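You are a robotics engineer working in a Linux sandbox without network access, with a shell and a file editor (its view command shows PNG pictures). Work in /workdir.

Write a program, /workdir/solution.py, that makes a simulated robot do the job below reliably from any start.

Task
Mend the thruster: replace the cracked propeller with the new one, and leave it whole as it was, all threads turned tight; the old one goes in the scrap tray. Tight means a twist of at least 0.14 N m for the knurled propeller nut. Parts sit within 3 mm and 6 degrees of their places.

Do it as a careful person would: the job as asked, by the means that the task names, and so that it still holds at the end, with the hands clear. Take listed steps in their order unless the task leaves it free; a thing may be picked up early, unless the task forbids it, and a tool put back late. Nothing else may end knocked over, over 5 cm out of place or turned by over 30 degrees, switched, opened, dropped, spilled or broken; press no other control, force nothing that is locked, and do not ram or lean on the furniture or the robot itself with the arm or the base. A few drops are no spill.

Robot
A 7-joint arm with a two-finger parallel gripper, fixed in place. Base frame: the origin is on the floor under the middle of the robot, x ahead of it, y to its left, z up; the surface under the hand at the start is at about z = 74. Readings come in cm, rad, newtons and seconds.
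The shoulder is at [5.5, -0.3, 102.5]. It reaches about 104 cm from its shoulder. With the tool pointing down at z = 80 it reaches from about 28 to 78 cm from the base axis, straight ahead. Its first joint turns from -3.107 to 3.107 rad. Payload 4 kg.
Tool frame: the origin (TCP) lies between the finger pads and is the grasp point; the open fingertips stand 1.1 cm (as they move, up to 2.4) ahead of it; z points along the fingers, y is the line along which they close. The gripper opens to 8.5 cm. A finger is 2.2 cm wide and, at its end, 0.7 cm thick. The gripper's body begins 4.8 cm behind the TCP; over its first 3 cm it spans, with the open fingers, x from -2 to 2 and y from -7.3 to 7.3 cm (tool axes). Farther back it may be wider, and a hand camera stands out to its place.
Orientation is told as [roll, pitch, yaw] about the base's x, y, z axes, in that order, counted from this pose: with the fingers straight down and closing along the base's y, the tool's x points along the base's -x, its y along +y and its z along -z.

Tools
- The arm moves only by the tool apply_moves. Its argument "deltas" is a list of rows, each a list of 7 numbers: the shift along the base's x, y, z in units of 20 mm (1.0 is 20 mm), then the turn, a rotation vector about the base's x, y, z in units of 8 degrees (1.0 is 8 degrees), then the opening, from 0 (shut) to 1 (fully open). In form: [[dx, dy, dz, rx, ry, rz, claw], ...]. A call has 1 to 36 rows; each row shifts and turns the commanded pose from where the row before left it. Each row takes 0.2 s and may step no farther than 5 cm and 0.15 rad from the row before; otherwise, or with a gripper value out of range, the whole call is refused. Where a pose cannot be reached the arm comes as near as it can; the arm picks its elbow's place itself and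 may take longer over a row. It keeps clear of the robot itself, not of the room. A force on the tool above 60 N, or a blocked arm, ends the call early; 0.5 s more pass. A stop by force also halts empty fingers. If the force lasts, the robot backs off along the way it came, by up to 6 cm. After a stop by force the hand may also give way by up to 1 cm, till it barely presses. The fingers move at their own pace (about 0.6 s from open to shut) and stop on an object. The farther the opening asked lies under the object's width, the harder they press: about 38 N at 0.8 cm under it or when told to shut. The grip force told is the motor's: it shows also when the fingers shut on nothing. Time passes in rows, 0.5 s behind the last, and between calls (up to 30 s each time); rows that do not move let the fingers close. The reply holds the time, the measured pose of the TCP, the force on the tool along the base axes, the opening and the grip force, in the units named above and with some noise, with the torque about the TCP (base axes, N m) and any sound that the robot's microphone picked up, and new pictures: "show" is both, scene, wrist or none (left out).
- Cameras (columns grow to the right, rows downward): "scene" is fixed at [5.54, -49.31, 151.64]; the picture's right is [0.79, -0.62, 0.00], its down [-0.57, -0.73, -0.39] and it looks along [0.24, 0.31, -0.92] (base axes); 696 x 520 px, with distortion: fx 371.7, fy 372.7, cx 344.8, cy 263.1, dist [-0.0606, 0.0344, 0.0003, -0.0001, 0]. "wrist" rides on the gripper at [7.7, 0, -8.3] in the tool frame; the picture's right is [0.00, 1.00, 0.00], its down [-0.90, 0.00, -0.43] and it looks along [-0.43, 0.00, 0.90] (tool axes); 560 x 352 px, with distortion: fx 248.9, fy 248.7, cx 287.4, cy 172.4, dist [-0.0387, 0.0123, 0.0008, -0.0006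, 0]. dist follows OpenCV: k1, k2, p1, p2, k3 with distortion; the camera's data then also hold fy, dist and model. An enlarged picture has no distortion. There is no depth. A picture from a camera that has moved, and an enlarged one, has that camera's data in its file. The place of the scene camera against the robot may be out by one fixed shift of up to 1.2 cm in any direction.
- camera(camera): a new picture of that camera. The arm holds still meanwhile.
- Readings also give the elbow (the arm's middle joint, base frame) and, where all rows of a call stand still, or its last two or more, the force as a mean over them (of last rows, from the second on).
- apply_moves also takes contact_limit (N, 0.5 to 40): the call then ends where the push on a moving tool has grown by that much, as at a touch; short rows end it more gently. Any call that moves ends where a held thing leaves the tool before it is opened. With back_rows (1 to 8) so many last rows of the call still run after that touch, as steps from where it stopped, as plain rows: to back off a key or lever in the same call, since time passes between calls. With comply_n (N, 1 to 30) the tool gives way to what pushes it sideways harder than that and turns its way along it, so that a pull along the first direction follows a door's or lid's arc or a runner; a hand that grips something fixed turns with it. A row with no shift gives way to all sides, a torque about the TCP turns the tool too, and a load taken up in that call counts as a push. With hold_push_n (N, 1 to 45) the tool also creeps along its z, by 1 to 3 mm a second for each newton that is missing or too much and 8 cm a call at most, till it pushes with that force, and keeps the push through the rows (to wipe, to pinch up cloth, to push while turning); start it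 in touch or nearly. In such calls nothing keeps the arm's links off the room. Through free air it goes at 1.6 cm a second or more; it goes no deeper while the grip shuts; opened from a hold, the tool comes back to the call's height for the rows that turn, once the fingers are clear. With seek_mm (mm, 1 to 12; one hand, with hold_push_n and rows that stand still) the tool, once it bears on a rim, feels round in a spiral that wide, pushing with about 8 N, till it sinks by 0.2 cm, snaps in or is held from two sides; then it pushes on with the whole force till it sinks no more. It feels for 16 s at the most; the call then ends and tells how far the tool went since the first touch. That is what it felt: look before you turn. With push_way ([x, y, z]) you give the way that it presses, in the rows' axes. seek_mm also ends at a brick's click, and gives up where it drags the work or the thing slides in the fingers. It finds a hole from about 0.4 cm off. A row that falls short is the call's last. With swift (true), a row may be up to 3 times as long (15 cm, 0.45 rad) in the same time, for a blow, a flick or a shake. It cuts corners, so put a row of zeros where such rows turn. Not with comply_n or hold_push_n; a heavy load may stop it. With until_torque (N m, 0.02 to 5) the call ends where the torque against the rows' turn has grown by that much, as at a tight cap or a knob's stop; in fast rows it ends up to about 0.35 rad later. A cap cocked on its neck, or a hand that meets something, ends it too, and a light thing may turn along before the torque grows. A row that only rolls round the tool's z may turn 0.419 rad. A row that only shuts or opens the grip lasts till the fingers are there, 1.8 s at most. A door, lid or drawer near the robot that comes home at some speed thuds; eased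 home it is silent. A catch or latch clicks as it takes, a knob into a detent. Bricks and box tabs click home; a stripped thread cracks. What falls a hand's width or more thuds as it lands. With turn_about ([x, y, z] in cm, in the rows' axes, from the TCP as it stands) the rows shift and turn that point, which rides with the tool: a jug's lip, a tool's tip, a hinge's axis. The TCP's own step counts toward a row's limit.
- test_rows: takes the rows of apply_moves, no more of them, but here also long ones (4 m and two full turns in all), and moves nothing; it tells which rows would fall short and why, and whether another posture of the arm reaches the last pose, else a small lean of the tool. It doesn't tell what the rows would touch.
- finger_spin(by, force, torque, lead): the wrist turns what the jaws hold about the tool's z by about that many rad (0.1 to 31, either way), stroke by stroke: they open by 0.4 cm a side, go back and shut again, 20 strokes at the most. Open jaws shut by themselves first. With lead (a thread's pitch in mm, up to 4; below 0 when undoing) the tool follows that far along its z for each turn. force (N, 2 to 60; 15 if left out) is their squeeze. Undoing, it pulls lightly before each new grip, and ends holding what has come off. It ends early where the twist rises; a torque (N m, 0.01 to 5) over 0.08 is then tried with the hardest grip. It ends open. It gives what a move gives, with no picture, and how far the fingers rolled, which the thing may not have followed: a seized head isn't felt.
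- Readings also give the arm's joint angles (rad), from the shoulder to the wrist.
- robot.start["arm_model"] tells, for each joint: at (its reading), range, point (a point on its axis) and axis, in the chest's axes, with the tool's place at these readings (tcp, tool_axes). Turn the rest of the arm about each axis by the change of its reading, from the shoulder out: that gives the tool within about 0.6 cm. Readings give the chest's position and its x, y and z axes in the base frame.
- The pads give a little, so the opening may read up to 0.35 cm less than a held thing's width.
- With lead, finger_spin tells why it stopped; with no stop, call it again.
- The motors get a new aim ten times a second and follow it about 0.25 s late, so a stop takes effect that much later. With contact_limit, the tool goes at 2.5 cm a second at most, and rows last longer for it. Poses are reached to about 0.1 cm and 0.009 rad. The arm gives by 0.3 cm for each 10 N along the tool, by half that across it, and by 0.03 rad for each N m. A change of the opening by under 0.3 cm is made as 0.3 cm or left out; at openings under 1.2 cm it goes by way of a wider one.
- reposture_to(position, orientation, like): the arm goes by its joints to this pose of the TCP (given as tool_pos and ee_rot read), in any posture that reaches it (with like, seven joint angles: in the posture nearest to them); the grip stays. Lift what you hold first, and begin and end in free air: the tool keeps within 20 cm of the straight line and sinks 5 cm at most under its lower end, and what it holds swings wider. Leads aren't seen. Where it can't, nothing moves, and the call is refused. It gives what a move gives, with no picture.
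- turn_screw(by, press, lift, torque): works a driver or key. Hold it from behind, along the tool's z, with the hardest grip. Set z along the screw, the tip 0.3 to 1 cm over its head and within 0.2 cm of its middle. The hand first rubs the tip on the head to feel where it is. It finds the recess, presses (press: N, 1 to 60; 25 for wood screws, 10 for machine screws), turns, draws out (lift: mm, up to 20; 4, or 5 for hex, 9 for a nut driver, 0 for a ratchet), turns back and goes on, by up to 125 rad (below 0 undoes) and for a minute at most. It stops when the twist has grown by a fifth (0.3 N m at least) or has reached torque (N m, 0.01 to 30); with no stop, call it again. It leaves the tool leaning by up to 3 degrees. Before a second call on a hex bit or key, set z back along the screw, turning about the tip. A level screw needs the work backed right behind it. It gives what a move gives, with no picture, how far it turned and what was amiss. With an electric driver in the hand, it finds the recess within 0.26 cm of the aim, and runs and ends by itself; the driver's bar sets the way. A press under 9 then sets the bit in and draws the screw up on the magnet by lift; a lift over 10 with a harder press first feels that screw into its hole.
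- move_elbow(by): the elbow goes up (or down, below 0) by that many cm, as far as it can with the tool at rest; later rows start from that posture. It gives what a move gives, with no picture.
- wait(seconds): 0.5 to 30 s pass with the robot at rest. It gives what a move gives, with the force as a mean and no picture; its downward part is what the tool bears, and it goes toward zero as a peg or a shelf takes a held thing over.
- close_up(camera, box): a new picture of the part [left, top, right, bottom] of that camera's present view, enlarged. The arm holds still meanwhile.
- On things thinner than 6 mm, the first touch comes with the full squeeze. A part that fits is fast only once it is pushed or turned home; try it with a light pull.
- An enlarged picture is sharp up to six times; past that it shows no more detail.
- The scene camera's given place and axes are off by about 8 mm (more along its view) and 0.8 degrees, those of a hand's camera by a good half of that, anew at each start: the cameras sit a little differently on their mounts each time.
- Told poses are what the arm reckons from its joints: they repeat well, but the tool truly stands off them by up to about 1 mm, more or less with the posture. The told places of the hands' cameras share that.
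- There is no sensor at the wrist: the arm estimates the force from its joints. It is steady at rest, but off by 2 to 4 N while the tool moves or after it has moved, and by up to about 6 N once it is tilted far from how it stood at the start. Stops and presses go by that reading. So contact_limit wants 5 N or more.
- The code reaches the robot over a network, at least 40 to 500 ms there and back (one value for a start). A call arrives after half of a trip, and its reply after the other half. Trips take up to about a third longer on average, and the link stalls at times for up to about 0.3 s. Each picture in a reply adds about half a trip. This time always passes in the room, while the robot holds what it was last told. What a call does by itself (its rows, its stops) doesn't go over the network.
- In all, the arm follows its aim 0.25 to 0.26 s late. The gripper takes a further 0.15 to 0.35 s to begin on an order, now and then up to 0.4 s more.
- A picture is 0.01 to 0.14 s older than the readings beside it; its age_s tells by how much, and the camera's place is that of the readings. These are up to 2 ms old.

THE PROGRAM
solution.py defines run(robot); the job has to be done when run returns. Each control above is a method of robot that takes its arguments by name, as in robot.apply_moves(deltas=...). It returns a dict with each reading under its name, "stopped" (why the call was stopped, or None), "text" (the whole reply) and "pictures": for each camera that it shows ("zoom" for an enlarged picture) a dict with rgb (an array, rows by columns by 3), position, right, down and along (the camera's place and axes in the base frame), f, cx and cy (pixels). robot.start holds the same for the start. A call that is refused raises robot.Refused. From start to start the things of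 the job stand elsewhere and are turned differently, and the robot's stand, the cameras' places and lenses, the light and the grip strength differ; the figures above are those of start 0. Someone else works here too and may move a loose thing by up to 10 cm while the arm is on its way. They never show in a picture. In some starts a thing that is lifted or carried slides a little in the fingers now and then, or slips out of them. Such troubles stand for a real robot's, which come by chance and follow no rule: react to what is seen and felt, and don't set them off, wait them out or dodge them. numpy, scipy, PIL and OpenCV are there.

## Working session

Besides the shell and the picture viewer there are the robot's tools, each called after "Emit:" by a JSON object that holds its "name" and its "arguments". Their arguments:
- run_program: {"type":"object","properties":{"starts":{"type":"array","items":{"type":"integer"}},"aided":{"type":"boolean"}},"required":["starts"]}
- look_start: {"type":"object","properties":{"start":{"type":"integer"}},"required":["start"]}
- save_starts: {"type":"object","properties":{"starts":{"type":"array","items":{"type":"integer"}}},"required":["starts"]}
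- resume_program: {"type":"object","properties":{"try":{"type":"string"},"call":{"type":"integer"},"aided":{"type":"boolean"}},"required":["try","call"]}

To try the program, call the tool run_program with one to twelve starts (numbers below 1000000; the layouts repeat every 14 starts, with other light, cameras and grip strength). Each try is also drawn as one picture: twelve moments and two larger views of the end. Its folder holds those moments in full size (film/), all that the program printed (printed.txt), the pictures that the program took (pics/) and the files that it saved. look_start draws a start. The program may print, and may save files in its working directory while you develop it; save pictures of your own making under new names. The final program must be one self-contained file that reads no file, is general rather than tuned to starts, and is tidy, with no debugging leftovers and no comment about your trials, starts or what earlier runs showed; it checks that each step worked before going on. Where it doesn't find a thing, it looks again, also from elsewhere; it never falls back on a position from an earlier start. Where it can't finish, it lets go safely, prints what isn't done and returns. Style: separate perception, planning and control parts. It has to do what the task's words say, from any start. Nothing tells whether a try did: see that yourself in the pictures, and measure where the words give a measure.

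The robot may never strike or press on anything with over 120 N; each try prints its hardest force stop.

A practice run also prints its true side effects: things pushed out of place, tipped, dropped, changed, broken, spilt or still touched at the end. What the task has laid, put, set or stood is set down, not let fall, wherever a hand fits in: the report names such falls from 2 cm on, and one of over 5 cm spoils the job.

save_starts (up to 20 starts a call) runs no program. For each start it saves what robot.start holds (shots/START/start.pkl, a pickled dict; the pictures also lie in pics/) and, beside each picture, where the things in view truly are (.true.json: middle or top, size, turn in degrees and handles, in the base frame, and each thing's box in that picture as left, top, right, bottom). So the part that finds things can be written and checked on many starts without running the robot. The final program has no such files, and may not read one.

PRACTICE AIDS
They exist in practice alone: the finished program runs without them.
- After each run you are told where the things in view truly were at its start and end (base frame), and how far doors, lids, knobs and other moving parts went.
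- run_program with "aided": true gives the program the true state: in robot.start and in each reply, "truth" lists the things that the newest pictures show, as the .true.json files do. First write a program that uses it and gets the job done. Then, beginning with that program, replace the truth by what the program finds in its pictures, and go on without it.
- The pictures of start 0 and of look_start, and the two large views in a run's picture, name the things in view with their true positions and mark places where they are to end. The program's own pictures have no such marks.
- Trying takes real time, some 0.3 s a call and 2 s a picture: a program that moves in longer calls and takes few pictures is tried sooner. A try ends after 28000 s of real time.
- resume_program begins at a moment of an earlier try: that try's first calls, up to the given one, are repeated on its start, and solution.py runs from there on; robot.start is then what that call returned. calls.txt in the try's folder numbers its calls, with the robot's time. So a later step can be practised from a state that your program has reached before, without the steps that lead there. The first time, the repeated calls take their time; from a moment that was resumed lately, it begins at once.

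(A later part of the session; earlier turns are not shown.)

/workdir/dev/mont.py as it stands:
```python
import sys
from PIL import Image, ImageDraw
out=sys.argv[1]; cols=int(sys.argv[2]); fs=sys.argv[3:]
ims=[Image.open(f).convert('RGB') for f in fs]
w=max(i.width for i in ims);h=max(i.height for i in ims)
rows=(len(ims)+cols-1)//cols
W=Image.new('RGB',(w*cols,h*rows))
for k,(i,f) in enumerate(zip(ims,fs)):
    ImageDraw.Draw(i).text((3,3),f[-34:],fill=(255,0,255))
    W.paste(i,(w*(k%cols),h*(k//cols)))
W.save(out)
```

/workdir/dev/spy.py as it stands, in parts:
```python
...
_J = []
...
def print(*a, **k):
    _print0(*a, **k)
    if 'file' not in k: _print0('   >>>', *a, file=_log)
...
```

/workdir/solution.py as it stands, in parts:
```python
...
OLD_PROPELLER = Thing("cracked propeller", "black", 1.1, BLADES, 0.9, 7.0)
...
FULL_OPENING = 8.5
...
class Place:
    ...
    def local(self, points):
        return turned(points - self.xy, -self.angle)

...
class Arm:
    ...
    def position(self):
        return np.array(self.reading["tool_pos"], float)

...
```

View /workdir/runs/025_start206/film.png

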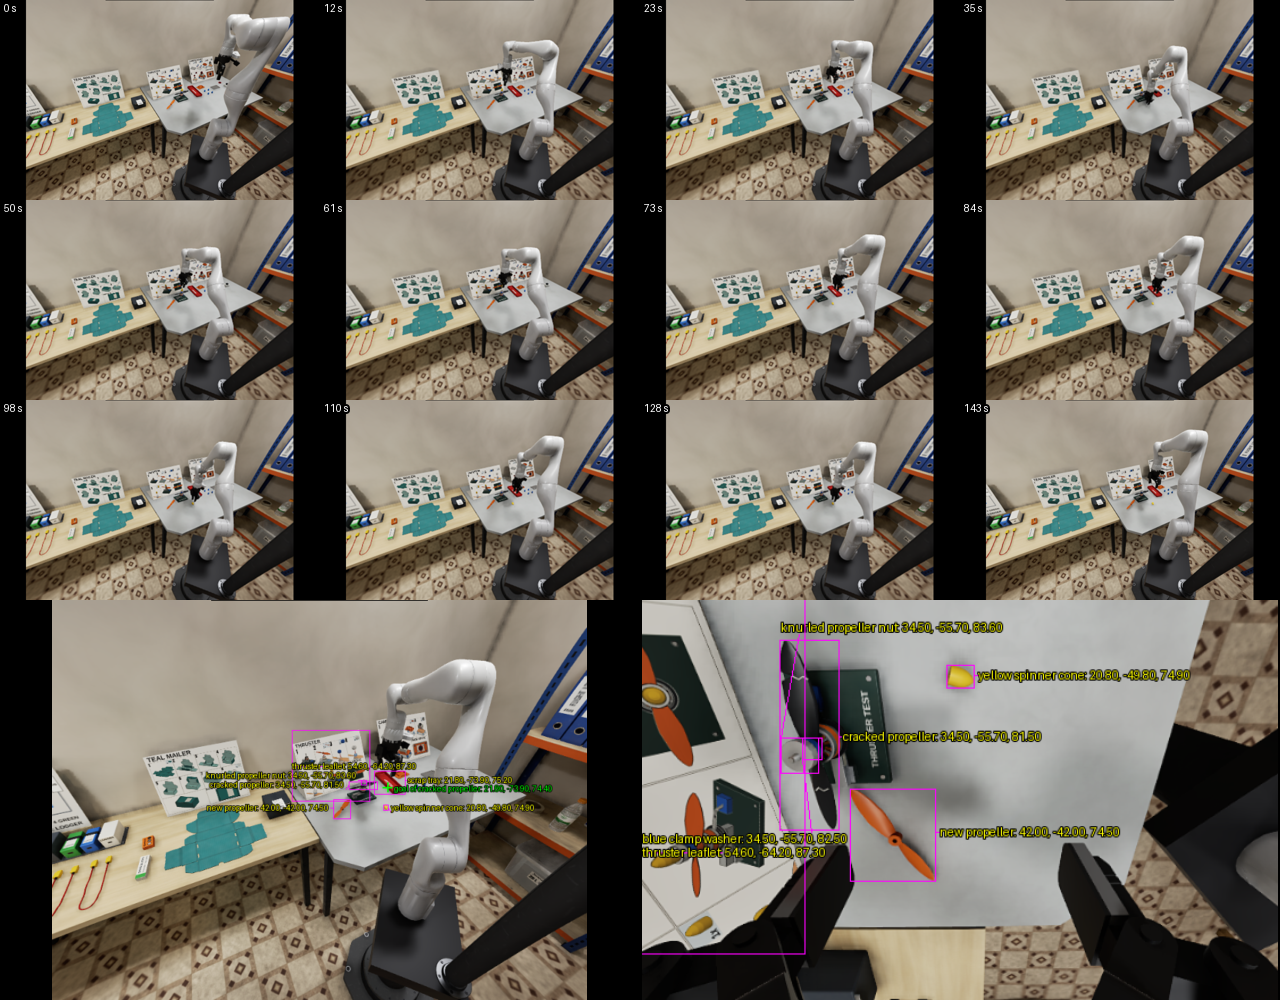

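```bash
cd /workdir && ls runs/025_start206 runs/025_start206/pics | head -80; sed -n 40,75p runs/025_start206/calls.txt | cut -c1-220
```

```text
runs/025_start206:
calls.txt
film
film.png
pics
printed.txt
solution.py

runs/025_start206/pics:
000_scene.json
000_scene.png
000_wrist.json
000_wrist.png
004_wrist.json
004_wrist.png
007_wrist.json
007_wrist.png
008_zoom.json
008_zoom.png
010_wrist.json
010_wrist.png
011_zoom.json
011_zoom.png
014_wrist.json
014_wrist.png
015_zoom.json
015_zoom.png
017_wrist.json
017_wrist.png
018_zoom.json
018_zoom.png
020_wrist.json
020_wrist.png
022_zoom.json
022_zoom.png
024_wrist.json
024_wrist.png
025_zoom.json
025_zoom.png
027_wrist.json
027_wrist.png
054_wrist.json
054_wrist.png
062_wrist.json
062_wrist.png
064_wrist.json
064_wrist.png
070_zoom.json
070_zoom.png
073_wrist.json
073_wrist.png
078_zoom.json
078_zoom.png
082_wrist.json
082_wrist.png
087_zoom.json
087_zoom.png
090_wrist.json
090_wrist.png
095_zoom.json
095_zoom.png
099_wrist.json
099_wrist.png
104_zoom.json
104_zoom.png
107_wrist.json
107_wrist.png
112_zoom.json
112_zoom.png
115_wrist.json
115_wrist.png
120_zoom.json
120_zoom.png
40 57.5 s apply_moves
41 59.3 s apply_moves
42 60.3 s apply_moves
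43 61.1 s apply_moves
44 61.2 s camera
45 62.9 s apply_moves
46 64.9 s apply_moves
47 65.5 s apply_moves
48 66.6 s apply_moves
49 68.8 s apply_moves
50 69.8 s apply_moves
51 69.9 s camera
52 71.2 s apply_moves
53 71.3 s camera
54 72.8 s apply_moves
55 73.8 s apply_moves
56 78.4 s apply_moves
57 78.5 s close_up
58 80.6 s apply_moves
59 81.6 s apply_moves
60 81.7 s camera
61 82.6 s apply_moves
62 83.6 s apply_moves
63 88.2 s apply_moves
64 88.3 s close_up
65 90.5 s apply_moves
66 91.5 s apply_moves
67 91.6 s camera
68 92.5 s apply_moves
69 93.5 s apply_moves
70 98.1 s apply_moves
71 98.2 s close_up
72 100.3 s apply_moves
73 101.3 s apply_moves
74 101.5 s camera
75 102.4 s apply_moves
```

```bash
cd /workdir && python dev/mont.py /tmp/m.png 2 runs/025_start206/pics/054_wrist.png runs/025_start206/pics/064_wrist.png runs/025_start206/pics/070_zoom.png runs/025_start206/pics/078_zoom.png; sed -n 30,60p runs/025_start206/calls.txt | tr '\n' ';'; cat dev/off.py | head -60
```

```text
30 44.1 s apply_moves;31 45.9 s apply_moves;32 46.7 s apply_moves;33 47.5 s apply_moves;34 48.7 s apply_moves;35 49.5 s apply_moves;36 50.7 s apply_moves;37 51.6 s apply_moves;38 52.8 s apply_moves;39 56.0 s apply_moves;40 57.5 s apply_moves;41 59.3 s apply_moves;42 60.3 s apply_moves;43 61.1 s apply_moves;44 61.2 s camera;45 62.9 s apply_moves;46 64.9 s apply_moves;47 65.5 s apply_moves;48 66.6 s apply_moves;49 68.8 s apply_moves;50 69.8 s apply_moves;51 69.9 s camera;52 71.2 s apply_moves;53 71.3 s camera;54 72.8 s apply_moves;55 73.8 s apply_moves;56 78.4 s apply_moves;57 78.5 s close_up;58 80.6 s apply_moves;59 81.6 s apply_moves;60 81.7 s camera;import json,glob,pickle,time,sys
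src=''.join(open('/workdir/src/'+f).read() for f in sorted(__import__('os').listdir('/workdir/src')) if f.endswith('.py'))
exec(compile(src,'main','exec'))
np.set_printoptions(precision=3,suppress=True,linewidth=200)
def pic(path):
    j=json.load(open(path[:-4]+'.json')); j['rgb']=cv2.imread(path)[:,:,::-1].copy(); return j
def truths(k):
    t={}
    for c in ('scene','wrist'):
        for o in json.load(open(f'/workdir/shots/{k}/pics/000_{c}.true.json'))['things']: t[o['name']]=o
    return t
```

View /tmp/m.png

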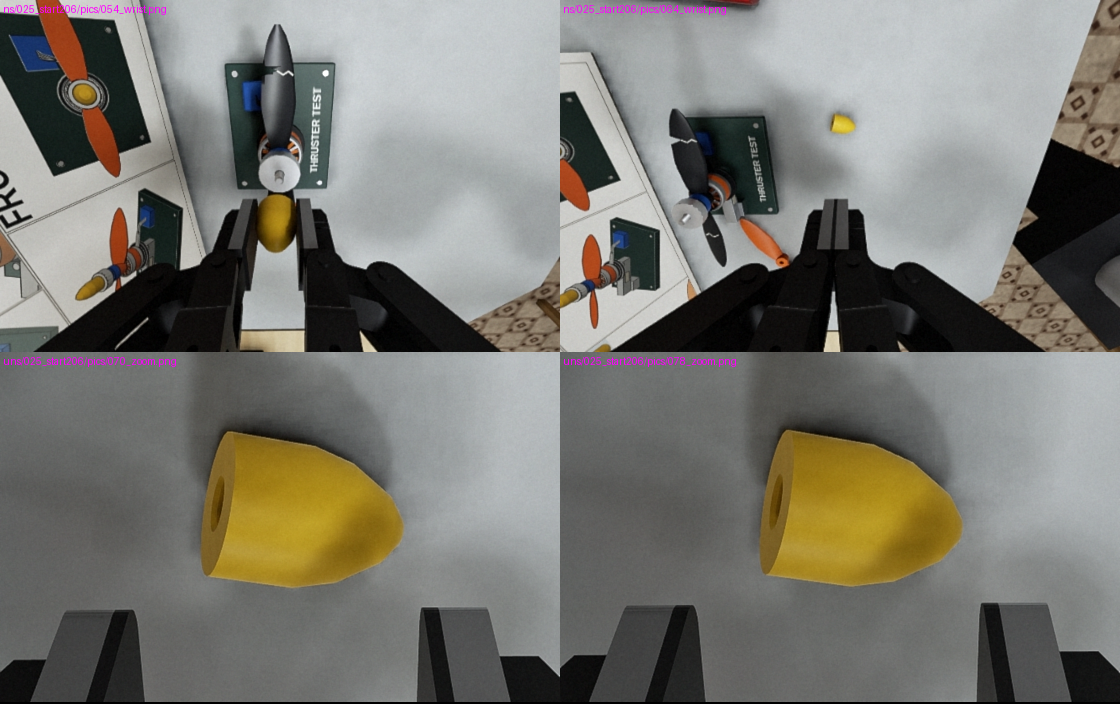

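```bash
cd /workdir && for d in $(grep -l "left the tool" runs/*/log.txt); do echo == $d; grep -n -B2 -A2 "left the tool" $d | grep -v "^--" | cut -c1-230 | head -6; done; python - <<'P'
import pickle
s=pickle.load(open('/workdir/shots/0/start.pkl','rb'))
print(s['arm_model']['range'])
P
```

```text
== runs/018_start5/log.txt
264-133 move<pick_up  t 425.6 [26.67, -64.82, 78.54] [0.003, 0.003, -1.703] F [0.7, 2.1, -0.6] w 1.8 j3,7 -0.264 2.599  
265-134 move<travel<put_on  t 427.9 [26.7, -64.85, 91.0] [0.003, 0.003, -1.705] F [-0.5, -1.0, -0.4] w 1.8 j3,7 -0.271 2.628  
266:135 move<travel<put_on  t 429.8 [17.61, -61.59, 90.95] [0.002, 0.0, -2.482] F [1.8, -0.1, 1.6] w 0.0 j3,7 -0.176 1.97 stopped in row 7: the held thing left the tool; the commanded pose is now the measured one heard: thud
267-136 pause<move<travel  t 430.8 [17.62, -61.6, 90.99] [0.002, 0.0, -2.482] F [1.5, -0.4, 1.4] w 0.0 j3,7 -0.176 1.972  
268-137 move<travel<look_over  t 432.8 [17.63, -61.59, 93.96] [0.002, 0.002, 3.14] F [-0.1, -1.7, -0.4] w 0.0 j3,7 -0.033 1.372  
== runs/024_start103/log.txt
286-133 set_opening<grip<take_hold  t 433.1 [26.74, -64.87, 76.62] [0.0, -0.002, -1.712] F [1.1, 0.0, 1.6] w 1.8 j3,7 -0.258 2.583  
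287-134 move<pick_up  t 434.6 [26.72, -64.84, 78.56] [0.002, -0.002, -1.712] F [1.5, 0.5, -0.9] w 1.8 j3,7 -0.262 2.587  
288:135 move<travel<put_on  t 437.0 [26.73, -64.84, 90.9] [0.0, -0.002, -1.712] F [0.6, 0.8, 0.2] w 0.0 j3,7 -0.271 2.616 stopped in row 9: the held thing left the tool; the commanded pose is now the measured one heard: thud
289-136 pause<move<travel  t 438.0 [26.74, -64.84, 90.93] [0.0, -0.002, -1.712] F [1.0, 1.1, 1.1] w 0.0 j3,7 -0.271 2.616  
290-   >>> The new propeller: it left the fingers; looking again
== runs/024_start105/log.txt
420-185 set_opening<grip<take_hold  t 498.2 [28.3, -47.23, 76.57] [0.0, 0.0, 0.785] F [2.2, -2.2, 1.8] w 2.76 j3,7 0.365 -0.909  
421-186 move<pick_up  t 499.9 [28.29, -47.2, 78.58] [0.0, 0.0, 0.785] F [2.5, 0.3, 0.4] w 2.76 j3,7 0.38 -0.92  
422:187 move<travel<put_on  t 501.8 [28.29, -47.2, 88.58] [-0.001, 0.0, 0.785] F [1.5, -1.8, 0.9] w 0.0 j3,7 0.442 -0.972 stopped in row 8: the held thing left the tool; the commanded pose is now the measured one 
423-188 pause<move<travel  t 502.8 [28.3, -47.21, 88.6] [0.0, 0.0, 0.785] F [1.2, -2.0, 0.7] w 0.0 j3,7 0.442 -0.974  
424-   >>> The propeller nut: it left the fingers; looking again
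[[-3.05433, 3.05433], [-2.19911, 2.19911], [-3.05433, 3.05433], [0.03491, 2.53073], [-3.05433, 3.05433], [-2.04204, 2.04204], [-3.05433, 3.05433]]
```

```bash
cd /workdir && cat > dev/x_drop.py <<'P'


# fault injection: open the fingers once in some carries
_WHO = globals().get('_WHO', {'propeller nut': 1, 'washer': 1, 'cracked propeller': 1, 'new propeller': 1, 'spinner cone': 1})
class _Faulty:
    def __init__(s, r):
        s._r = r; s.start = r.start; s.Refused = r.Refused; s.done = {}; s.budget = None; s.key = None
        s.rng = np.random.default_rng(int(r.start['pictures']['wrist']['rgb'].astype(np.int64).sum()) % 2**31)
    def __getattr__(s, name): return getattr(s._r, name)
    def apply_moves(s, **k):
        if not _J or _J[0].arm.load is None or len(k) > 1: return s._r.apply_moves(**k)
        j = _J[0]; part = j.arm.load; key = (part.name, OLD_PROPELLER in j.fitted or part is OLD_PROPELLER)
        if part in j.fitted or key in s.done and s.done[key] is None: return s._r.apply_moves(**k)
        if key not in s.done: s.done[key] = s.rng.uniform(0, 22) if s.rng.random() < _WHO.get(part.name, 0) else None
        if s.done[key] is None: return s._r.apply_moves(**k)
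        rows = k['deltas']; z = j.arm.position[2]
        for i, row in enumerate(rows):
            z += 2 * row[2]
            if z > j.table + 7: s.done[key] -= 2 * np.linalg.norm(row[:3])
            if s.done[key] <= 0:
                s.done[key] = None
                w = (j.arm.reading['width'] + 0.7) / FULL_OPENING
                new = [list(r) for r in rows[:i + 3]]
                for r in new[i:]: r[6] = w
                s._r.apply_moves(deltas=new)
                r = s._r.apply_moves(deltas=[[0] * 7])
                r['stopped'] = 'the held thing left the tool'
                print('INJECT', part.name, 'at', np.round(j.stand.local(np.array(r['tool_pos'][:2])), 1), round(r['tool_pos'][2] - j.table, 1))
                return r
        return s._r.apply_moves(**k)
_run1 = run
def run(robot): _run1(_Faulty(robot))
P
cat > dev/build.sh <<'P'
#!/bin/bash
# build.sh [final | tail files...]
cd /workdir
if [ "$1" = final ]; then cat src/*.py > solution.py; else cat src/*.py dev/spy.py "$@" > solution.py; fi
python -m py_compile solution.py && wc -l solution.py
P
echo "
_WHO = {'propeller nut': 1, 'washer': 1, 'cracked propeller': 1, 'new propeller': 1}" > /tmp/who.py
dev/build.sh /tmp/who.py dev/x_drop.py
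```

```text
1344 solution.py
```

Emit:
{"name": "run_program", "arguments": {"starts": [0,1,2,3,4,5,6,7], "aided": true}}

```text
start 0: the program ran to its end; ended at 978 s after 371 calls; force stops 0; side effects: none; picture: runs/026_start0/film.png
truly, at the start (base frame, cm): new propeller middle [58.3, -38.7, 74.5], turned -173.0 degrees; knurled propeller nut middle [45.1, -52.2, 83.6], turned -135.0 degrees; yellow spinner cone middle [45.1, -52.2, 85.6], turned -135.0 degrees; cracked propeller middle [45.1, -52.2, 81.5], turned -135.0 degrees; scrap tray top [32.5, -67.6, 74.4], turned -42.0 degrees
truly, at the end (base frame, cm): new propeller middle [45.1, -52.2, 81.5], turned -135.0 degrees; blue clamp washer middle [45.1, -52.3, 82.5], turned 147.0 degrees; knurled propeller nut middle [45.1, -52.2, 83.6], turned 4.0 degrees; yellow spinner cone middle [45.1, -52.2, 85.6], turned -135.0 degrees; cracked propeller middle [32.6, -67.7, 74.9], turned -43.0 degrees; scrap tray top [32.5, -67.6, 74.4], turned -42.0 degrees; scrap tray middle [32.5, -67.6, 75.2], turned -42.0 degrees; blue rubber damper middle [16.5, -70.9, 75.3], turned -135.0 degrees; blue rubber damper middle [20.7, -75.2, 75.3], turned -135.0 degrees; thruster leaflet middle [63.1, -71.9, 87.3], turned -135.0 degrees
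truly, parts that move: teal mailer right inner wall turns from 90 (shut) to 0 (open) degrees: 0 at the start, 0 to 0 on the way, 0 at the end; teal mailer right wall top turns from 90 (shut) to 0 (open) degrees: 0 at the start, 0 to 0 on the way, 0 at the end
Done: find the thruster
Done: take the cone off
INJECT propeller nut at [ -4.2 -11.2] 17.1
The propeller nut: it left the fingers; looking again
Done: unscrew the nut
INJECT washer at [ -3.9 -11.6] 17.0
The washer: it left the fingers; looking again
Done: take the washer off
INJECT cracked propeller at [-0. -0.] 16.9
The cracked propeller: it left the fingers; looking again
Done: scrap the cracked propeller
INJECT new propeller at [-11.7  -0.1] 17.0
The new propeller: it left the fingers; looking again
Done: fit the new propeller
INJECT washer at [ -3.5 -11.5] 17.0
The washer: it left the fingers; looking again
Done: put the washer back
INJECT propeller nut at [-10.2 -12.2] 12.8
The propeller nut: it left the fingers; looking again
Done: tighten the nut
Done: put the cone back

start 1: the program ran to its end; ended at 935 s after 281 calls; force stops 0; side effects: thrust worn was dropped, not set down; picture: runs/026_start1/film.png
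truly, at the start (base frame, cm): new propeller middle [18.9, -50.4, 74.5], turned 30.0 degrees; blue clamp washer middle [23.9, -59.3, 82.5], turned -135.0 degrees; knurled propeller nut middle [23.9, -59.3, 83.6], turned -135.0 degrees; yellow spinner cone middle [23.9, -59.3, 85.6], turned -135.0 degrees; cracked propeller middle [23.9, -59.3, 81.5], turned -135.0 degrees; scrap tray top [7.7, -72.9, 74.4], turned -55.0 degrees; address label middle [58.7, -30.5, 81.5], turned -135.0 degrees; label feeder middle [61.9, -33.7, 77.7], turned -135.0 degrees
truly, at the end (base frame, cm): new propeller middle [18.9, -50.4, 74.5], turned 30.0 degrees; blue clamp washer middle [21.7, -40.6, 74.4], turned -135.0 degrees; knurled propeller nut middle [9.0, -48.3, 74.6], turned -22.0 degrees; yellow spinner cone middle [14.7, -44.8, 75.3], turned -135.0 degrees; cracked propeller middle [14.8, -67.1, 76.0], turned -134.0 degrees; scrap tray top [7.7, -72.9, 74.4], turned -55.0 degrees; scrap tray middle [7.7, -72.9, 75.2], turned -55.0 degrees; blue rubber damper middle [-4.8, -78.0, 75.3], turned -135.0 degrees; blue rubber damper middle [-0.5, -82.2, 75.3], turned -135.0 degrees; thruster leaflet middle [44.4, -78.2, 87.3], turned -134.0 degrees
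truly, parts that move: teal mailer right inner wall turns from 90 (shut) to 0 (open) degrees: 0 at the start, 0 to 0 on the way, 0 at the end
Done: find the thruster
Done: take the cone off
INJECT propeller nut at [0.  0.1] 17.0
The propeller nut: it left the fingers; looking again
Done: unscrew the nut
INJECT washer at [-0.1  0. ] 12.3
The washer: it left the fingers; looking again
Done: take the washer off
INJECT cracked propeller at [14.5 -1.2] 19.2
The cracked propeller: it left the fingers; looking again
The cracked propeller: the cracked propeller was not found; looking again
The cracked propeller: the fingers did not close on it; looking again
The cracked propeller: the cracked propeller was not found; looking again
The cracked propeller: the fingers did not close on it; looking again
The cracked propeller: the cracked propeller was not found; looking again
The cracked propeller: the fingers did not close on it; looking again
The cracked propeller: the cracked propeller was not found; looking again
Stopped: the cracked propeller could not be brought to its place. Not done: scrap the cracked propeller, fit the new propeller, put the washer back, tighten the nut, put the cone back.

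start 2: the program ran to its end; ended at 921 s after 362 calls; force stops 0; side effects: none; picture: runs/026_start2/film.png
truly, at the start (base frame, cm): new propeller middle [38.2, 47.5, 74.5], turned 88.0 degrees; blue clamp washer middle [55.7, 41.6, 82.5], turned -45.0 degrees; knurled propeller nut middle [55.7, 41.6, 83.6], turned -45.0 degrees; yellow spinner cone middle [55.7, 41.6, 85.6], turned -45.0 degrees; cracked propeller middle [55.7, 41.6, 81.5], turned -45.0 degrees; scrap tray top [58.1, 23.8, 74.4], turned 17.0 degrees
truly, at the end (base frame, cm): new propeller middle [55.8, 41.5, 81.5], turned 135.0 degrees; blue clamp washer middle [55.8, 41.6, 82.5], turned -42.0 degrees; knurled propeller nut middle [55.7, 41.6, 83.6], turned 98.0 degrees; yellow spinner cone middle [55.7, 41.6, 85.6], turned -45.0 degrees; cracked propeller middle [58.1, 24.3, 74.9], turned 15.0 degrees; scrap tray top [58.1, 23.8, 74.4], turned 17.0 degrees; scrap tray middle [58.1, 23.8, 75.2], turned 17.0 degrees; blue rubber damper middle [74.5, 12.9, 75.3], turned -45.0 degrees; blue rubber damper middle [78.7, 17.2, 75.3], turned -45.0 degrees; thruster leaflet middle [71.1, 65.1, 87.3], turned -40.0 degrees
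truly, parts that move: teal mailer right inner wall turns from 90 (shut) to 0 (open) degrees: 0 at the start, 0 to 0 on the way, 0 at the end
Done: find the thruster
Done: take the cone off
INJECT propeller nut at [ -4.5 -13.1] 17.1
The propeller nut: it left the fingers; looking again
Done: unscrew the nut
INJECT washer at [ -0.1 -16.1] 16.9
The washer: it left the fingers; looking again
Done: take the washer off
INJECT cracked propeller at [10.4 -8. ] 19.2
The cracked propeller: it left the fingers; looking again
Done: scrap the cracked propeller
INJECT new propeller at [-16.6  -8.2] 15.6
The new propeller: it left the fingers; looking again
Done: fit the new propeller
INJECT washer at [  0.3 -18.6] 14.3
The washer: it left the fingers; looking again
Done: put the washer back
INJECT propeller nut at [-2.9 -8.4] 16.9
The propeller nut: it left the fingers; looking again
Done: tighten the nut
Done: put the cone back

start 3: the program ran to its end; ended at 826 s after 163 calls; force stops 0; side effects: thrust base is still touched; picture: runs/026_start3/film.png
truly, at the start (base frame, cm): new propeller middle [75.4, -16.1, 74.5], turned 86.0 degrees; knurled propeller nut middle [68.8, -20.0, 83.6], turned -90.0 degrees; yellow spinner cone middle [68.8, -20.0, 85.6], turned -90.0 degrees; cracked propeller middle [68.8, -20.0, 81.5], turned -90.0 degrees; scrap tray top [63.6, -34.5, 74.4], turned -17.0 degrees
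truly, at the end (base frame, cm): new propeller middle [75.4, -16.1, 74.5], turned 86.0 degrees; blue clamp washer middle [50.5, -20.5, 74.4], turned -69.0 degrees; knurled propeller nut middle [58.1, -13.3, 74.6], turned 10.0 degrees; yellow spinner cone middle [57.8, -20.1, 75.3], turned -90.0 degrees; cracked propeller middle [68.8, -20.0, 81.5], turned -90.0 degrees; scrap tray top [63.6, -34.5, 74.4], turned -17.0 degrees; scrap tray middle [63.6, -34.5, 75.2], turned -17.0 degrees; thruster leaflet middle [96.9, -20.4, 87.3], turned -86.0 degrees; blue rubber damper middle [67.8, -53.5, 75.3], turned -90.0 degrees; blue rubber damper middle [61.8, -53.5, 75.3], turned -90.0 degrees; orange camera cradle middle [77.3, -55.5, 74.7], turned -84.0 degrees; blue rubber damper middle [67.8, -59.5, 75.3], turned -90.0 degrees; blue rubber damper middle [61.8, -59.5, 75.3], turned -90.0 degrees
Done: find the thruster
Done: take the cone off
INJECT propeller nut at [ 0.1 -0.1] 17.0
The propeller nut: it left the fingers; looking again
Done: unscrew the nut
INJECT washer at [ -3.1 -11. ] 17.1
The washer: it left the fingers; looking again
Done: take the washer off
INJECT cracked propeller at [-0.  0.] 10.7
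The cracked propeller: it left the fingers; looking again
The cracked propeller: the arm was stopped on its way; looking again
The cracked propeller: the arm was stopped on its way; looking again
The cracked propeller: the arm was stopped on its way; looking again
The cracked propeller: the arm was stopped on its way; looking again
The cracked propeller: the arm was stopped on its way; looking again
The cracked propeller: the arm was stopped on its way; looking again
The cracked propeller: the arm was stopped on its way; looking again
Stopped: the cracked propeller could not be brought to its place. Not done: scrap the cracked propeller, fit the new propeller, put the washer back, tighten the nut, put the cone back.
The hand could not withdraw: the arm was stopped on its way

start 4: the program ran to its end; ended at 1173 s after 318 calls; force stops 0; side effects: thrust worn was dropped, not set down; picture: runs/026_start4/film.png
truly, at the start (base frame, cm): new propeller middle [45.9, -52.5, 74.5], turned 74.0 degrees; blue clamp washer middle [34.5, -55.7, 82.5], turned -135.0 degrees; knurled propeller nut middle [34.5, -55.7, 83.6], turned -135.0 degrees; yellow spinner cone middle [34.5, -55.7, 85.6], turned -135.0 degrees; cracked propeller middle [34.5, -55.7, 81.5], turned -135.0 degrees; scrap tray top [17.1, -61.0, 74.4], turned -49.0 degrees; scrap tray middle [17.1, -61.0, 75.2], turned -49.0 degrees
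truly, at the end (base frame, cm): new propeller middle [45.9, -52.5, 74.5], turned 74.0 degrees; blue clamp washer middle [32.9, -42.5, 74.4], turned -137.0 degrees; knurled propeller nut middle [22.8, -52.2, 74.6], turned 22.0 degrees; yellow spinner cone middle [23.6, -44.9, 75.3], turned -80.0 degrees; cracked propeller middle [26.3, -51.2, 74.5], turned -105.0 degrees; scrap tray top [17.1, -61.0, 74.4], turned -49.0 degrees; scrap tray middle [17.1, -61.0, 75.2], turned -49.0 degrees; blue rubber damper middle [5.9, -74.5, 75.3], turned -135.0 degrees; blue rubber damper middle [10.1, -78.7, 75.3], turned -135.0 degrees; thruster leaflet middle [57.3, -71.8, 87.3], turned -138.0 degrees
truly, parts that move: teal mailer right inner wall turns from 90 (shut) to 0 (open) degrees: 0 at the start, 0 to 0 on the way, 0 at the end
Done: find the thruster
Done: take the cone off
INJECT propeller nut at [0.1 0. ] 17.0
The propeller nut: it left the fingers; looking again
Done: unscrew the nut
INJECT washer at [ -7.3 -10.4] 12.5
The washer: it left the fingers; looking again
Done: take the washer off
INJECT cracked propeller at [ 5.8 -3.1] 18.0
The cracked propeller: it left the fingers; looking again
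The cracked propeller: the cracked propeller was not found; looking again
The cracked propeller: the fingers did not close on it; looking again
The cracked propeller: the cracked propeller was not found; looking again
The cracked propeller: the fingers did not close on it; looking again
The cracked propeller: the cracked propeller was not found; looking again
The cracked propeller: the fingers did not close on it; looking again
The cracked propeller: the cracked propeller was not found; looking again
Stopped: the cracked propeller could not be brought to its place. Not done: scrap the cracked propeller, fit the new propeller, put the washer back, tighten the nut, put the cone back.

start 5: the program ran to its end; ended at 915 s after 470 calls; force stops 0; side effects: none; picture: runs/026_start5/film.png
truly, at the start (base frame, cm): new propeller middle [26.7, -64.8, 74.5], turned 81.0 degrees; knurled propeller nut middle [10.0, -58.8, 83.6], turned 180.0 degrees; yellow spinner cone middle [10.0, -58.8, 85.6], turned -180.0 degrees; cracked propeller middle [10.0, -58.8, 81.5], turned 180.0 degrees; scrap tray top [-0.8, -58.0, 74.4], turned -91.0 degrees; blue rubber damper middle [-23.5, -51.8, 75.3], turned -180.0 degrees; blue rubber damper middle [-29.5, -51.8, 75.3], turned 180.0 degrees; blue rubber damper middle [-23.5, -57.8, 75.3], turned -180.0 degrees; scrap tray middle [-0.8, -58.0, 75.2], turned -91.0 degrees; blue rubber damper middle [-29.5, -57.8, 75.3], turned 180.0 degrees
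truly, at the end (base frame, cm): new propeller middle [10.0, -58.8, 81.5], turned 0.0 degrees; blue clamp washer middle [10.0, -58.7, 82.5], turned 173.0 degrees; knurled propeller nut middle [15.7, -48.3, 74.6], turned 67.0 degrees; yellow spinner cone middle [8.7, -47.8, 75.3], turned -157.0 degrees; cracked propeller middle [-0.8, -58.4, 74.9], turned 87.0 degrees; scrap tray top [-0.9, -58.0, 74.4], turned -91.0 degrees; scrap tray middle [-0.9, -58.0, 75.2], turned -91.0 degrees; blue rubber damper middle [-23.5, -51.8, 75.3], turned -180.0 degrees; blue rubber damper middle [-23.5, -57.8, 75.3], turned -180.0 degrees; thruster leaflet middle [13.9, -86.0, 87.3], turned 178.0 degrees
Done: find the thruster
Done: take the cone off
INJECT propeller nut at [ 5.7 10.5] 17.1
The propeller nut: it left the fingers; looking again
Done: unscrew the nut
INJECT washer at [ 1.3 13.7] 17.0
The washer: it left the fingers; looking again
Done: take the washer off
INJECT cracked propeller at [-10.6   0.8] 20.0
The cracked propeller: it left the fingers; looking again
Done: scrap the cracked propeller
INJECT new propeller at [16.8 -6.1] 12.9
The new propeller: it left the fingers; looking again
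Done: fit the new propeller
INJECT washer at [-0.5 18.2] 17.0
The washer: it left the fingers; looking again
Done: put the washer back
INJECT propeller nut at [1.8 3.9] 17.0
The propeller nut: it left the fingers; looking again
The propeller nut: the fingers did not close on it; looking again
The propeller nut: it left the fingers; looking again
The propeller nut: it does not go on the shaft; looking again
The propeller nut: it does not go on the shaft; looking again
The propeller nut: it does not go on the shaft; looking again
The propeller nut: it does not go on the shaft; looking again
The propeller nut: it sits badly in the fingers; looking again
Stopped: the propeller nut could not be brought to its place. Not done: tighten the nut, put the cone back.

start 6: the program ran to its end; ended at 881 s after 467 calls; force stops 0; side effects: none; picture: runs/026_start6/film.png
truly, at the start (base frame, cm): new propeller middle [37.8, -53.8, 74.5], turned -43.0 degrees; knurled propeller nut middle [31.0, -59.3, 83.6], turned -135.0 degrees; yellow spinner cone middle [31.0, -59.3, 85.6], turned -135.0 degrees; cracked propeller middle [31.0, -59.3, 81.5], turned -135.0 degrees; scrap tray top [16.2, -71.6, 74.4], turned -39.0 degrees
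truly, at the end (base frame, cm): new propeller middle [31.0, -59.2, 81.5], turned 45.0 degrees; blue clamp washer middle [30.7, -56.1, 75.4], turned -115.0 degrees; knurled propeller nut middle [18.9, -56.1, 74.6], turned -140.0 degrees; yellow spinner cone middle [22.8, -51.6, 75.3], turned -135.0 degrees; thruster leaflet middle [48.2, -80.4, 87.3], turned -129.0 degrees
truly, parts that move: teal mailer right inner wall turns from 90 (shut) to 0 (open) degrees: 0 at the start, 0 to 0 on the way, 0 at the end
Done: find the thruster
Done: take the cone off
INJECT propeller nut at [  6.  -10.5] 17.0
The propeller nut: it left the fingers; looking again
Done: unscrew the nut
INJECT washer at [-3.6 -7.9] 17.0
The washer: it left the fingers; looking again
Done: take the washer off
INJECT cracked propeller at [17.4 -1.7] 19.9
The cracked propeller: it left the fingers; looking again
The cracked propeller: the fingers met something on their way down; looking again
The cracked propeller: the fingers met something on their way down; looking again
The cracked propeller: the fingers met something on their way down; looking again
Done: scrap the cracked propeller
INJECT new propeller at [-10.8   0.9] 17.0
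The new propeller: it left the fingers; looking again
Done: fit the new propeller
INJECT washer at [ 0. -0.] 17.0
The washer: it left the fingers; looking again
The washer: the fingers did not close on it; looking again
The washer: the washer was not found; looking again
The washer: the fingers did not close on it; looking again
The washer: the washer was not found; looking again
The washer: the fingers did not close on it; looking again
The washer: the washer was not found; looking again
The washer: the fingers did not close on it; looking again
Stopped: the washer could not be brought to its place. Not done: put the washer back, tighten the nut, put the cone back.

start 7: the program ran to its end; ended at 727 s after 340 calls; force stops 0; side effects: none; picture: runs/026_start7/film.png
truly, at the start (base frame, cm): new propeller middle [42.2, -52.2, 74.5], turned 171.0 degrees; knurled propeller nut middle [31.0, -59.3, 83.6], turned -135.0 degrees; yellow spinner cone middle [31.0, -59.3, 85.6], turned -135.0 degrees; cracked propeller middle [31.0, -59.3, 81.5], turned -135.0 degrees; scrap tray top [19.0, -70.9, 74.4], turned -21.0 degrees
truly, at the end (base frame, cm): new propeller middle [31.0, -59.3, 81.5], turned -135.0 degrees; blue clamp washer middle [25.4, -60.8, 76.0], turned -132.0 degrees; knurled propeller nut middle [28.1, -47.7, 74.6], turned 47.0 degrees; yellow spinner cone middle [20.2, -47.2, 75.3], turned -143.0 degrees; cracked propeller middle [19.0, -71.1, 74.9], turned -24.0 degrees; scrap tray top [19.0, -70.9, 74.4], turned -21.0 degrees; scrap tray middle [19.0, -70.9, 75.2], turned -21.0 degrees; blue rubber damper middle [2.3, -78.0, 75.3], turned -135.0 degrees; blue rubber damper middle [6.6, -82.2, 75.3], turned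 -135.0 degrees; thruster leaflet middle [53.6, -76.4, 87.3], turned -136.0 degrees
Done: find the thruster
Done: take the cone off
INJECT propeller nut at [ -5.8 -11.1] 17.0
The propeller nut: it left the fingers; looking again
Done: unscrew the nut
INJECT washer at [  6.7 -12.9] 17.0
The washer: it left the fingers; looking again
Done: take the washer off
INJECT cracked propeller at [ 0.  -0.1] 16.9
The cracked propeller: it left the fingers; looking again
Done: scrap the cracked propeller
INJECT new propeller at [-13.    2.8] 12.9
The new propeller: it left the fingers; looking again
Done: fit the new propeller
INJECT washer at [-0.  0.] 17.0
The washer: it left the fingers; looking again
The washer: the fingers did not close on it; looking again
The washer: it is no longer there; looking again
The washer: it is no longer there; looking again
The washer: it is no longer there; looking again
The washer: it is no longer there; looking again
The washer: it is no longer there; looking again
The washer: it is no longer there; looking again
Stopped: the washer could not be brought to its place. Not done: put the washer back, tighten the nut, put the cone back.
```

```bash
cd /workdir && cat dev/lg.sh; grep -n "INJECT cracked" runs/026_start3/log.txt; grep -A14 "INJECT cracked" runs/026_start3/log.txt | cut -c1-260; echo; for s in 1 4 6 7; do ls runs/026_start$s/pics | tail -4 | tr '\n' ' '; echo; done
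```

```text
#!/bin/bash
# lg.sh rundir from to : compact log
grep -v "TRUE.*\(damper\|cradle\|leaflet\|mailer\|label\|plate\|tray\)" $1/log.txt | awk -v a=$2 -v b=$3 '/^[0-9]+ /{n=$1} n>=a && n<=b' | sed -e 's/np.float64//g; s/stopped in row \([0-9]*\): the force on the tool changed.*only to[^|]*/TOUCH/; s/stopped in row \([0-9]*\): the force on the tool changed[^|]*\(heard.*\)\?/TOUCH\1 \2/; s/Place(xy=array//; s/\(\.[0-9][0-9][0-9]\)[0-9]*/\1/g; s/contact_limit/cl/; s/ j3,7 / j /; s/  */ /g' | cut -c1-${4:-200}
304:   >>> INJECT cracked propeller at [-0.  0.] 10.7
   >>> INJECT cracked propeller at [-0.  0.] 10.7
143 move<take_off  t 794.5 [68.78, -19.9, 84.62] [-0.002, 0.0, 1.574] F [0.8, 1.5, -0.1] w 0.55 j3,7 0.304 -1.129 the held thing left the tool 
144 pause<move<take_off  t 795.8 [68.78, -19.9, 84.62] [0.0, 0.0, 1.574] F [0.9, 1.6, 0.2] w 0.55 j3,7 0.304 -1.129  
   >>> The cracked propeller: it left the fingers; looking again
145 move<travel<blade_heading  t 798.3 [68.81, -19.91, 84.64] [0.014, -0.003, 1.576] F [2.3, 3.2, 0.4] w 0.55 j3,7 0.304 -1.136 stopped in row 5: the arm was blocked (hand on something outside); the commanded pose is now the measured one stops so far: 1
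146 pause<move<travel  t 799.6 [68.81, -19.91, 84.64] [0.014, -0.003, 1.576] F [2.6, 4.2, 0.3] w 0.55 j3,7 0.304 -1.136  stops so far: 1
   >>> The cracked propeller: the arm was stopped on its way; looking again
147 move<travel<blade_heading  t 802.1 [68.81, -19.91, 84.65] [0.017, -0.003, 1.578] F [1.2, 3.4, -0.4] w 0.55 j3,7 0.302 -1.136 stopped in row 5: the arm was blocked (hand on something outside); the commanded pose is now the measured one stops so far: 2
148 pause<move<travel  t 803.5 [68.81, -19.91, 84.65] [0.019, -0.003, 1.578] F [0.8, 3.7, -0.4] w 0.55 j3,7 0.302 -1.136  stops so far: 2
   >>> The cracked propeller: the arm was stopped on its way; looking again
149 move<travel<blade_heading  t 805.9 [68.82, -19.91, 84.67] [0.023, -0.004, 1.581] F [-1.1, 4.5, 0.2] w 0.6 j3,7 0.3 -1.136 stopped in row 5: the arm was blocked (hand on something outside); the commanded pose is now the measured one stops so far: 3
150 pause<move<travel  t 807.2 [68.82, -19.91, 84.67] [0.023, -0.004, 1.581] F [-1.3, 4.6, 0.1] w 0.6 j3,7 0.3 -1.136  stops so far: 3
   >>> The cracked propeller: the arm was stopped on its way; looking again
151 move<travel<blade_heading  t 809.6 [68.83, -19.91, 84.72] [0.032, -0.006, 1.583] F [-1.4, 4.8, -0.5] w 0.6 j3,7 0.298 -1.138 stopped in row 5: the arm was blocked (hand on something outside); the commanded pose is now the measured one stops so far: 4
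152 pause<move<travel  t 810.9 [68.83, -19.91, 84.72] [0.032, -0.006, 1.583] F [-0.6, 4.7, -1.4] w 0.6 j3,7 0.298 -1.138  stops so far: 4

307_wrist.json 307_wrist.png 309_wrist.json 309_wrist.png 
347_wrist.json 347_wrist.png 349_wrist.json 349_wrist.png 
486_wrist.json 486_wrist.png 488_wrist.json 488_wrist.png 
366_wrist.json 366_wrist.png 371_zoom.json 371_zoom.png 
```

```bash
cd /workdir && for s in 1 4; do echo == $s; grep -A40 "INJECT cracked" runs/026_start$s/log.txt | grep -v "travel\|TRUE [^c]" | cut -c1-200 | head -24; done
```

```text
== 1
   >>> INJECT cracked propeller at [14.5 -1.2] 19.2
   >>> The cracked propeller: it left the fingers; looking again
149 look<look_over<locate camera 
      TRUE cracked propeller [14.8, -67.1, 76.0] -134.0 16 rel [  1.91   1.59 -18.03]
       find_widely ['cracked propeller'] Place(xy=array([ 15.323, -66.842]), angle=np.float64(0.82), score=0.4872453510761261)
151 look<look_over<locate camera 
      TRUE camera mount leaflet [7.9, -116.8, 87.3] -135.0 0 rel [  2.11 -41.06  -6.63]
       find_widely ['cracked propeller'] Place(xy=array([ 14.037, -66.993]), angle=np.float64(0.99), score=0.30242133140563965)
153 look<look_over<locate camera 
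       find_widely ['cracked propeller'] Place(xy=array([ 16.251, -65.399]), angle=np.float64(0.9799999999999999), score=0.3733465075492859)
155 look<look_over<locate camera 
== 4
   >>> INJECT cracked propeller at [ 5.8 -3.1] 18.0
   >>> The cracked propeller: it left the fingers; looking again
156 look<look_over<locate camera 
      TRUE cracked propeller [26.3, -51.2, 74.5] -105.0 0 rel [ -1.98   6.5  -19.56]
       find_widely ['cracked propeller'] Place(xy=array([ 26.423, -51.305]), angle=np.float64(1.33), score=0.5338071584701538)
158 look<look_over<locate camera 
       find_widely ['cracked propeller'] Place(xy=array([ 26.377, -51.289]), angle=np.float64(1.32), score=0.4203594923019409)
160 look<look_over<locate camera 
       find_widely ['cracked propeller'] Place(xy=array([ 26.414, -51.222]), angle=np.float64(1.32), score=0.768240213394165)
162 look<look_over<locate camera 
```

```bash
cd /workdir && python - <<'P'
import re,glob
def pics(s, after):
    d=f'runs/026_start{s}'
    L=open(d+'/log.txt').read().split('\n')
    cams=[i for i,l in enumerate(L) if re.match(r'\d+ .* (camera|close_up)',l)]
    files=sorted(f for f in glob.glob(d+'/pics/*.png') if '/000_' not in f)
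    k=[i for i,l in enumerate(L) if after in l][-1]
    print(len(cams),len(files))
    return [f for c,f in zip(cams,files) if c>k]
a=pics(1,'INJECT cracked'); b=pics(4,'INJECT cracked'); c=pics(6,'INJECT washer'); d=pics(7,'INJECT washer')
import os
os.system('python dev/mont.py /tmp/m.png 2 '+' '.join([a[0],a[1],b[0],b[1],c[1],c[2],d[1],d[-1]]))
P
```

```text
65 65
83 83
98 98
79 79
```

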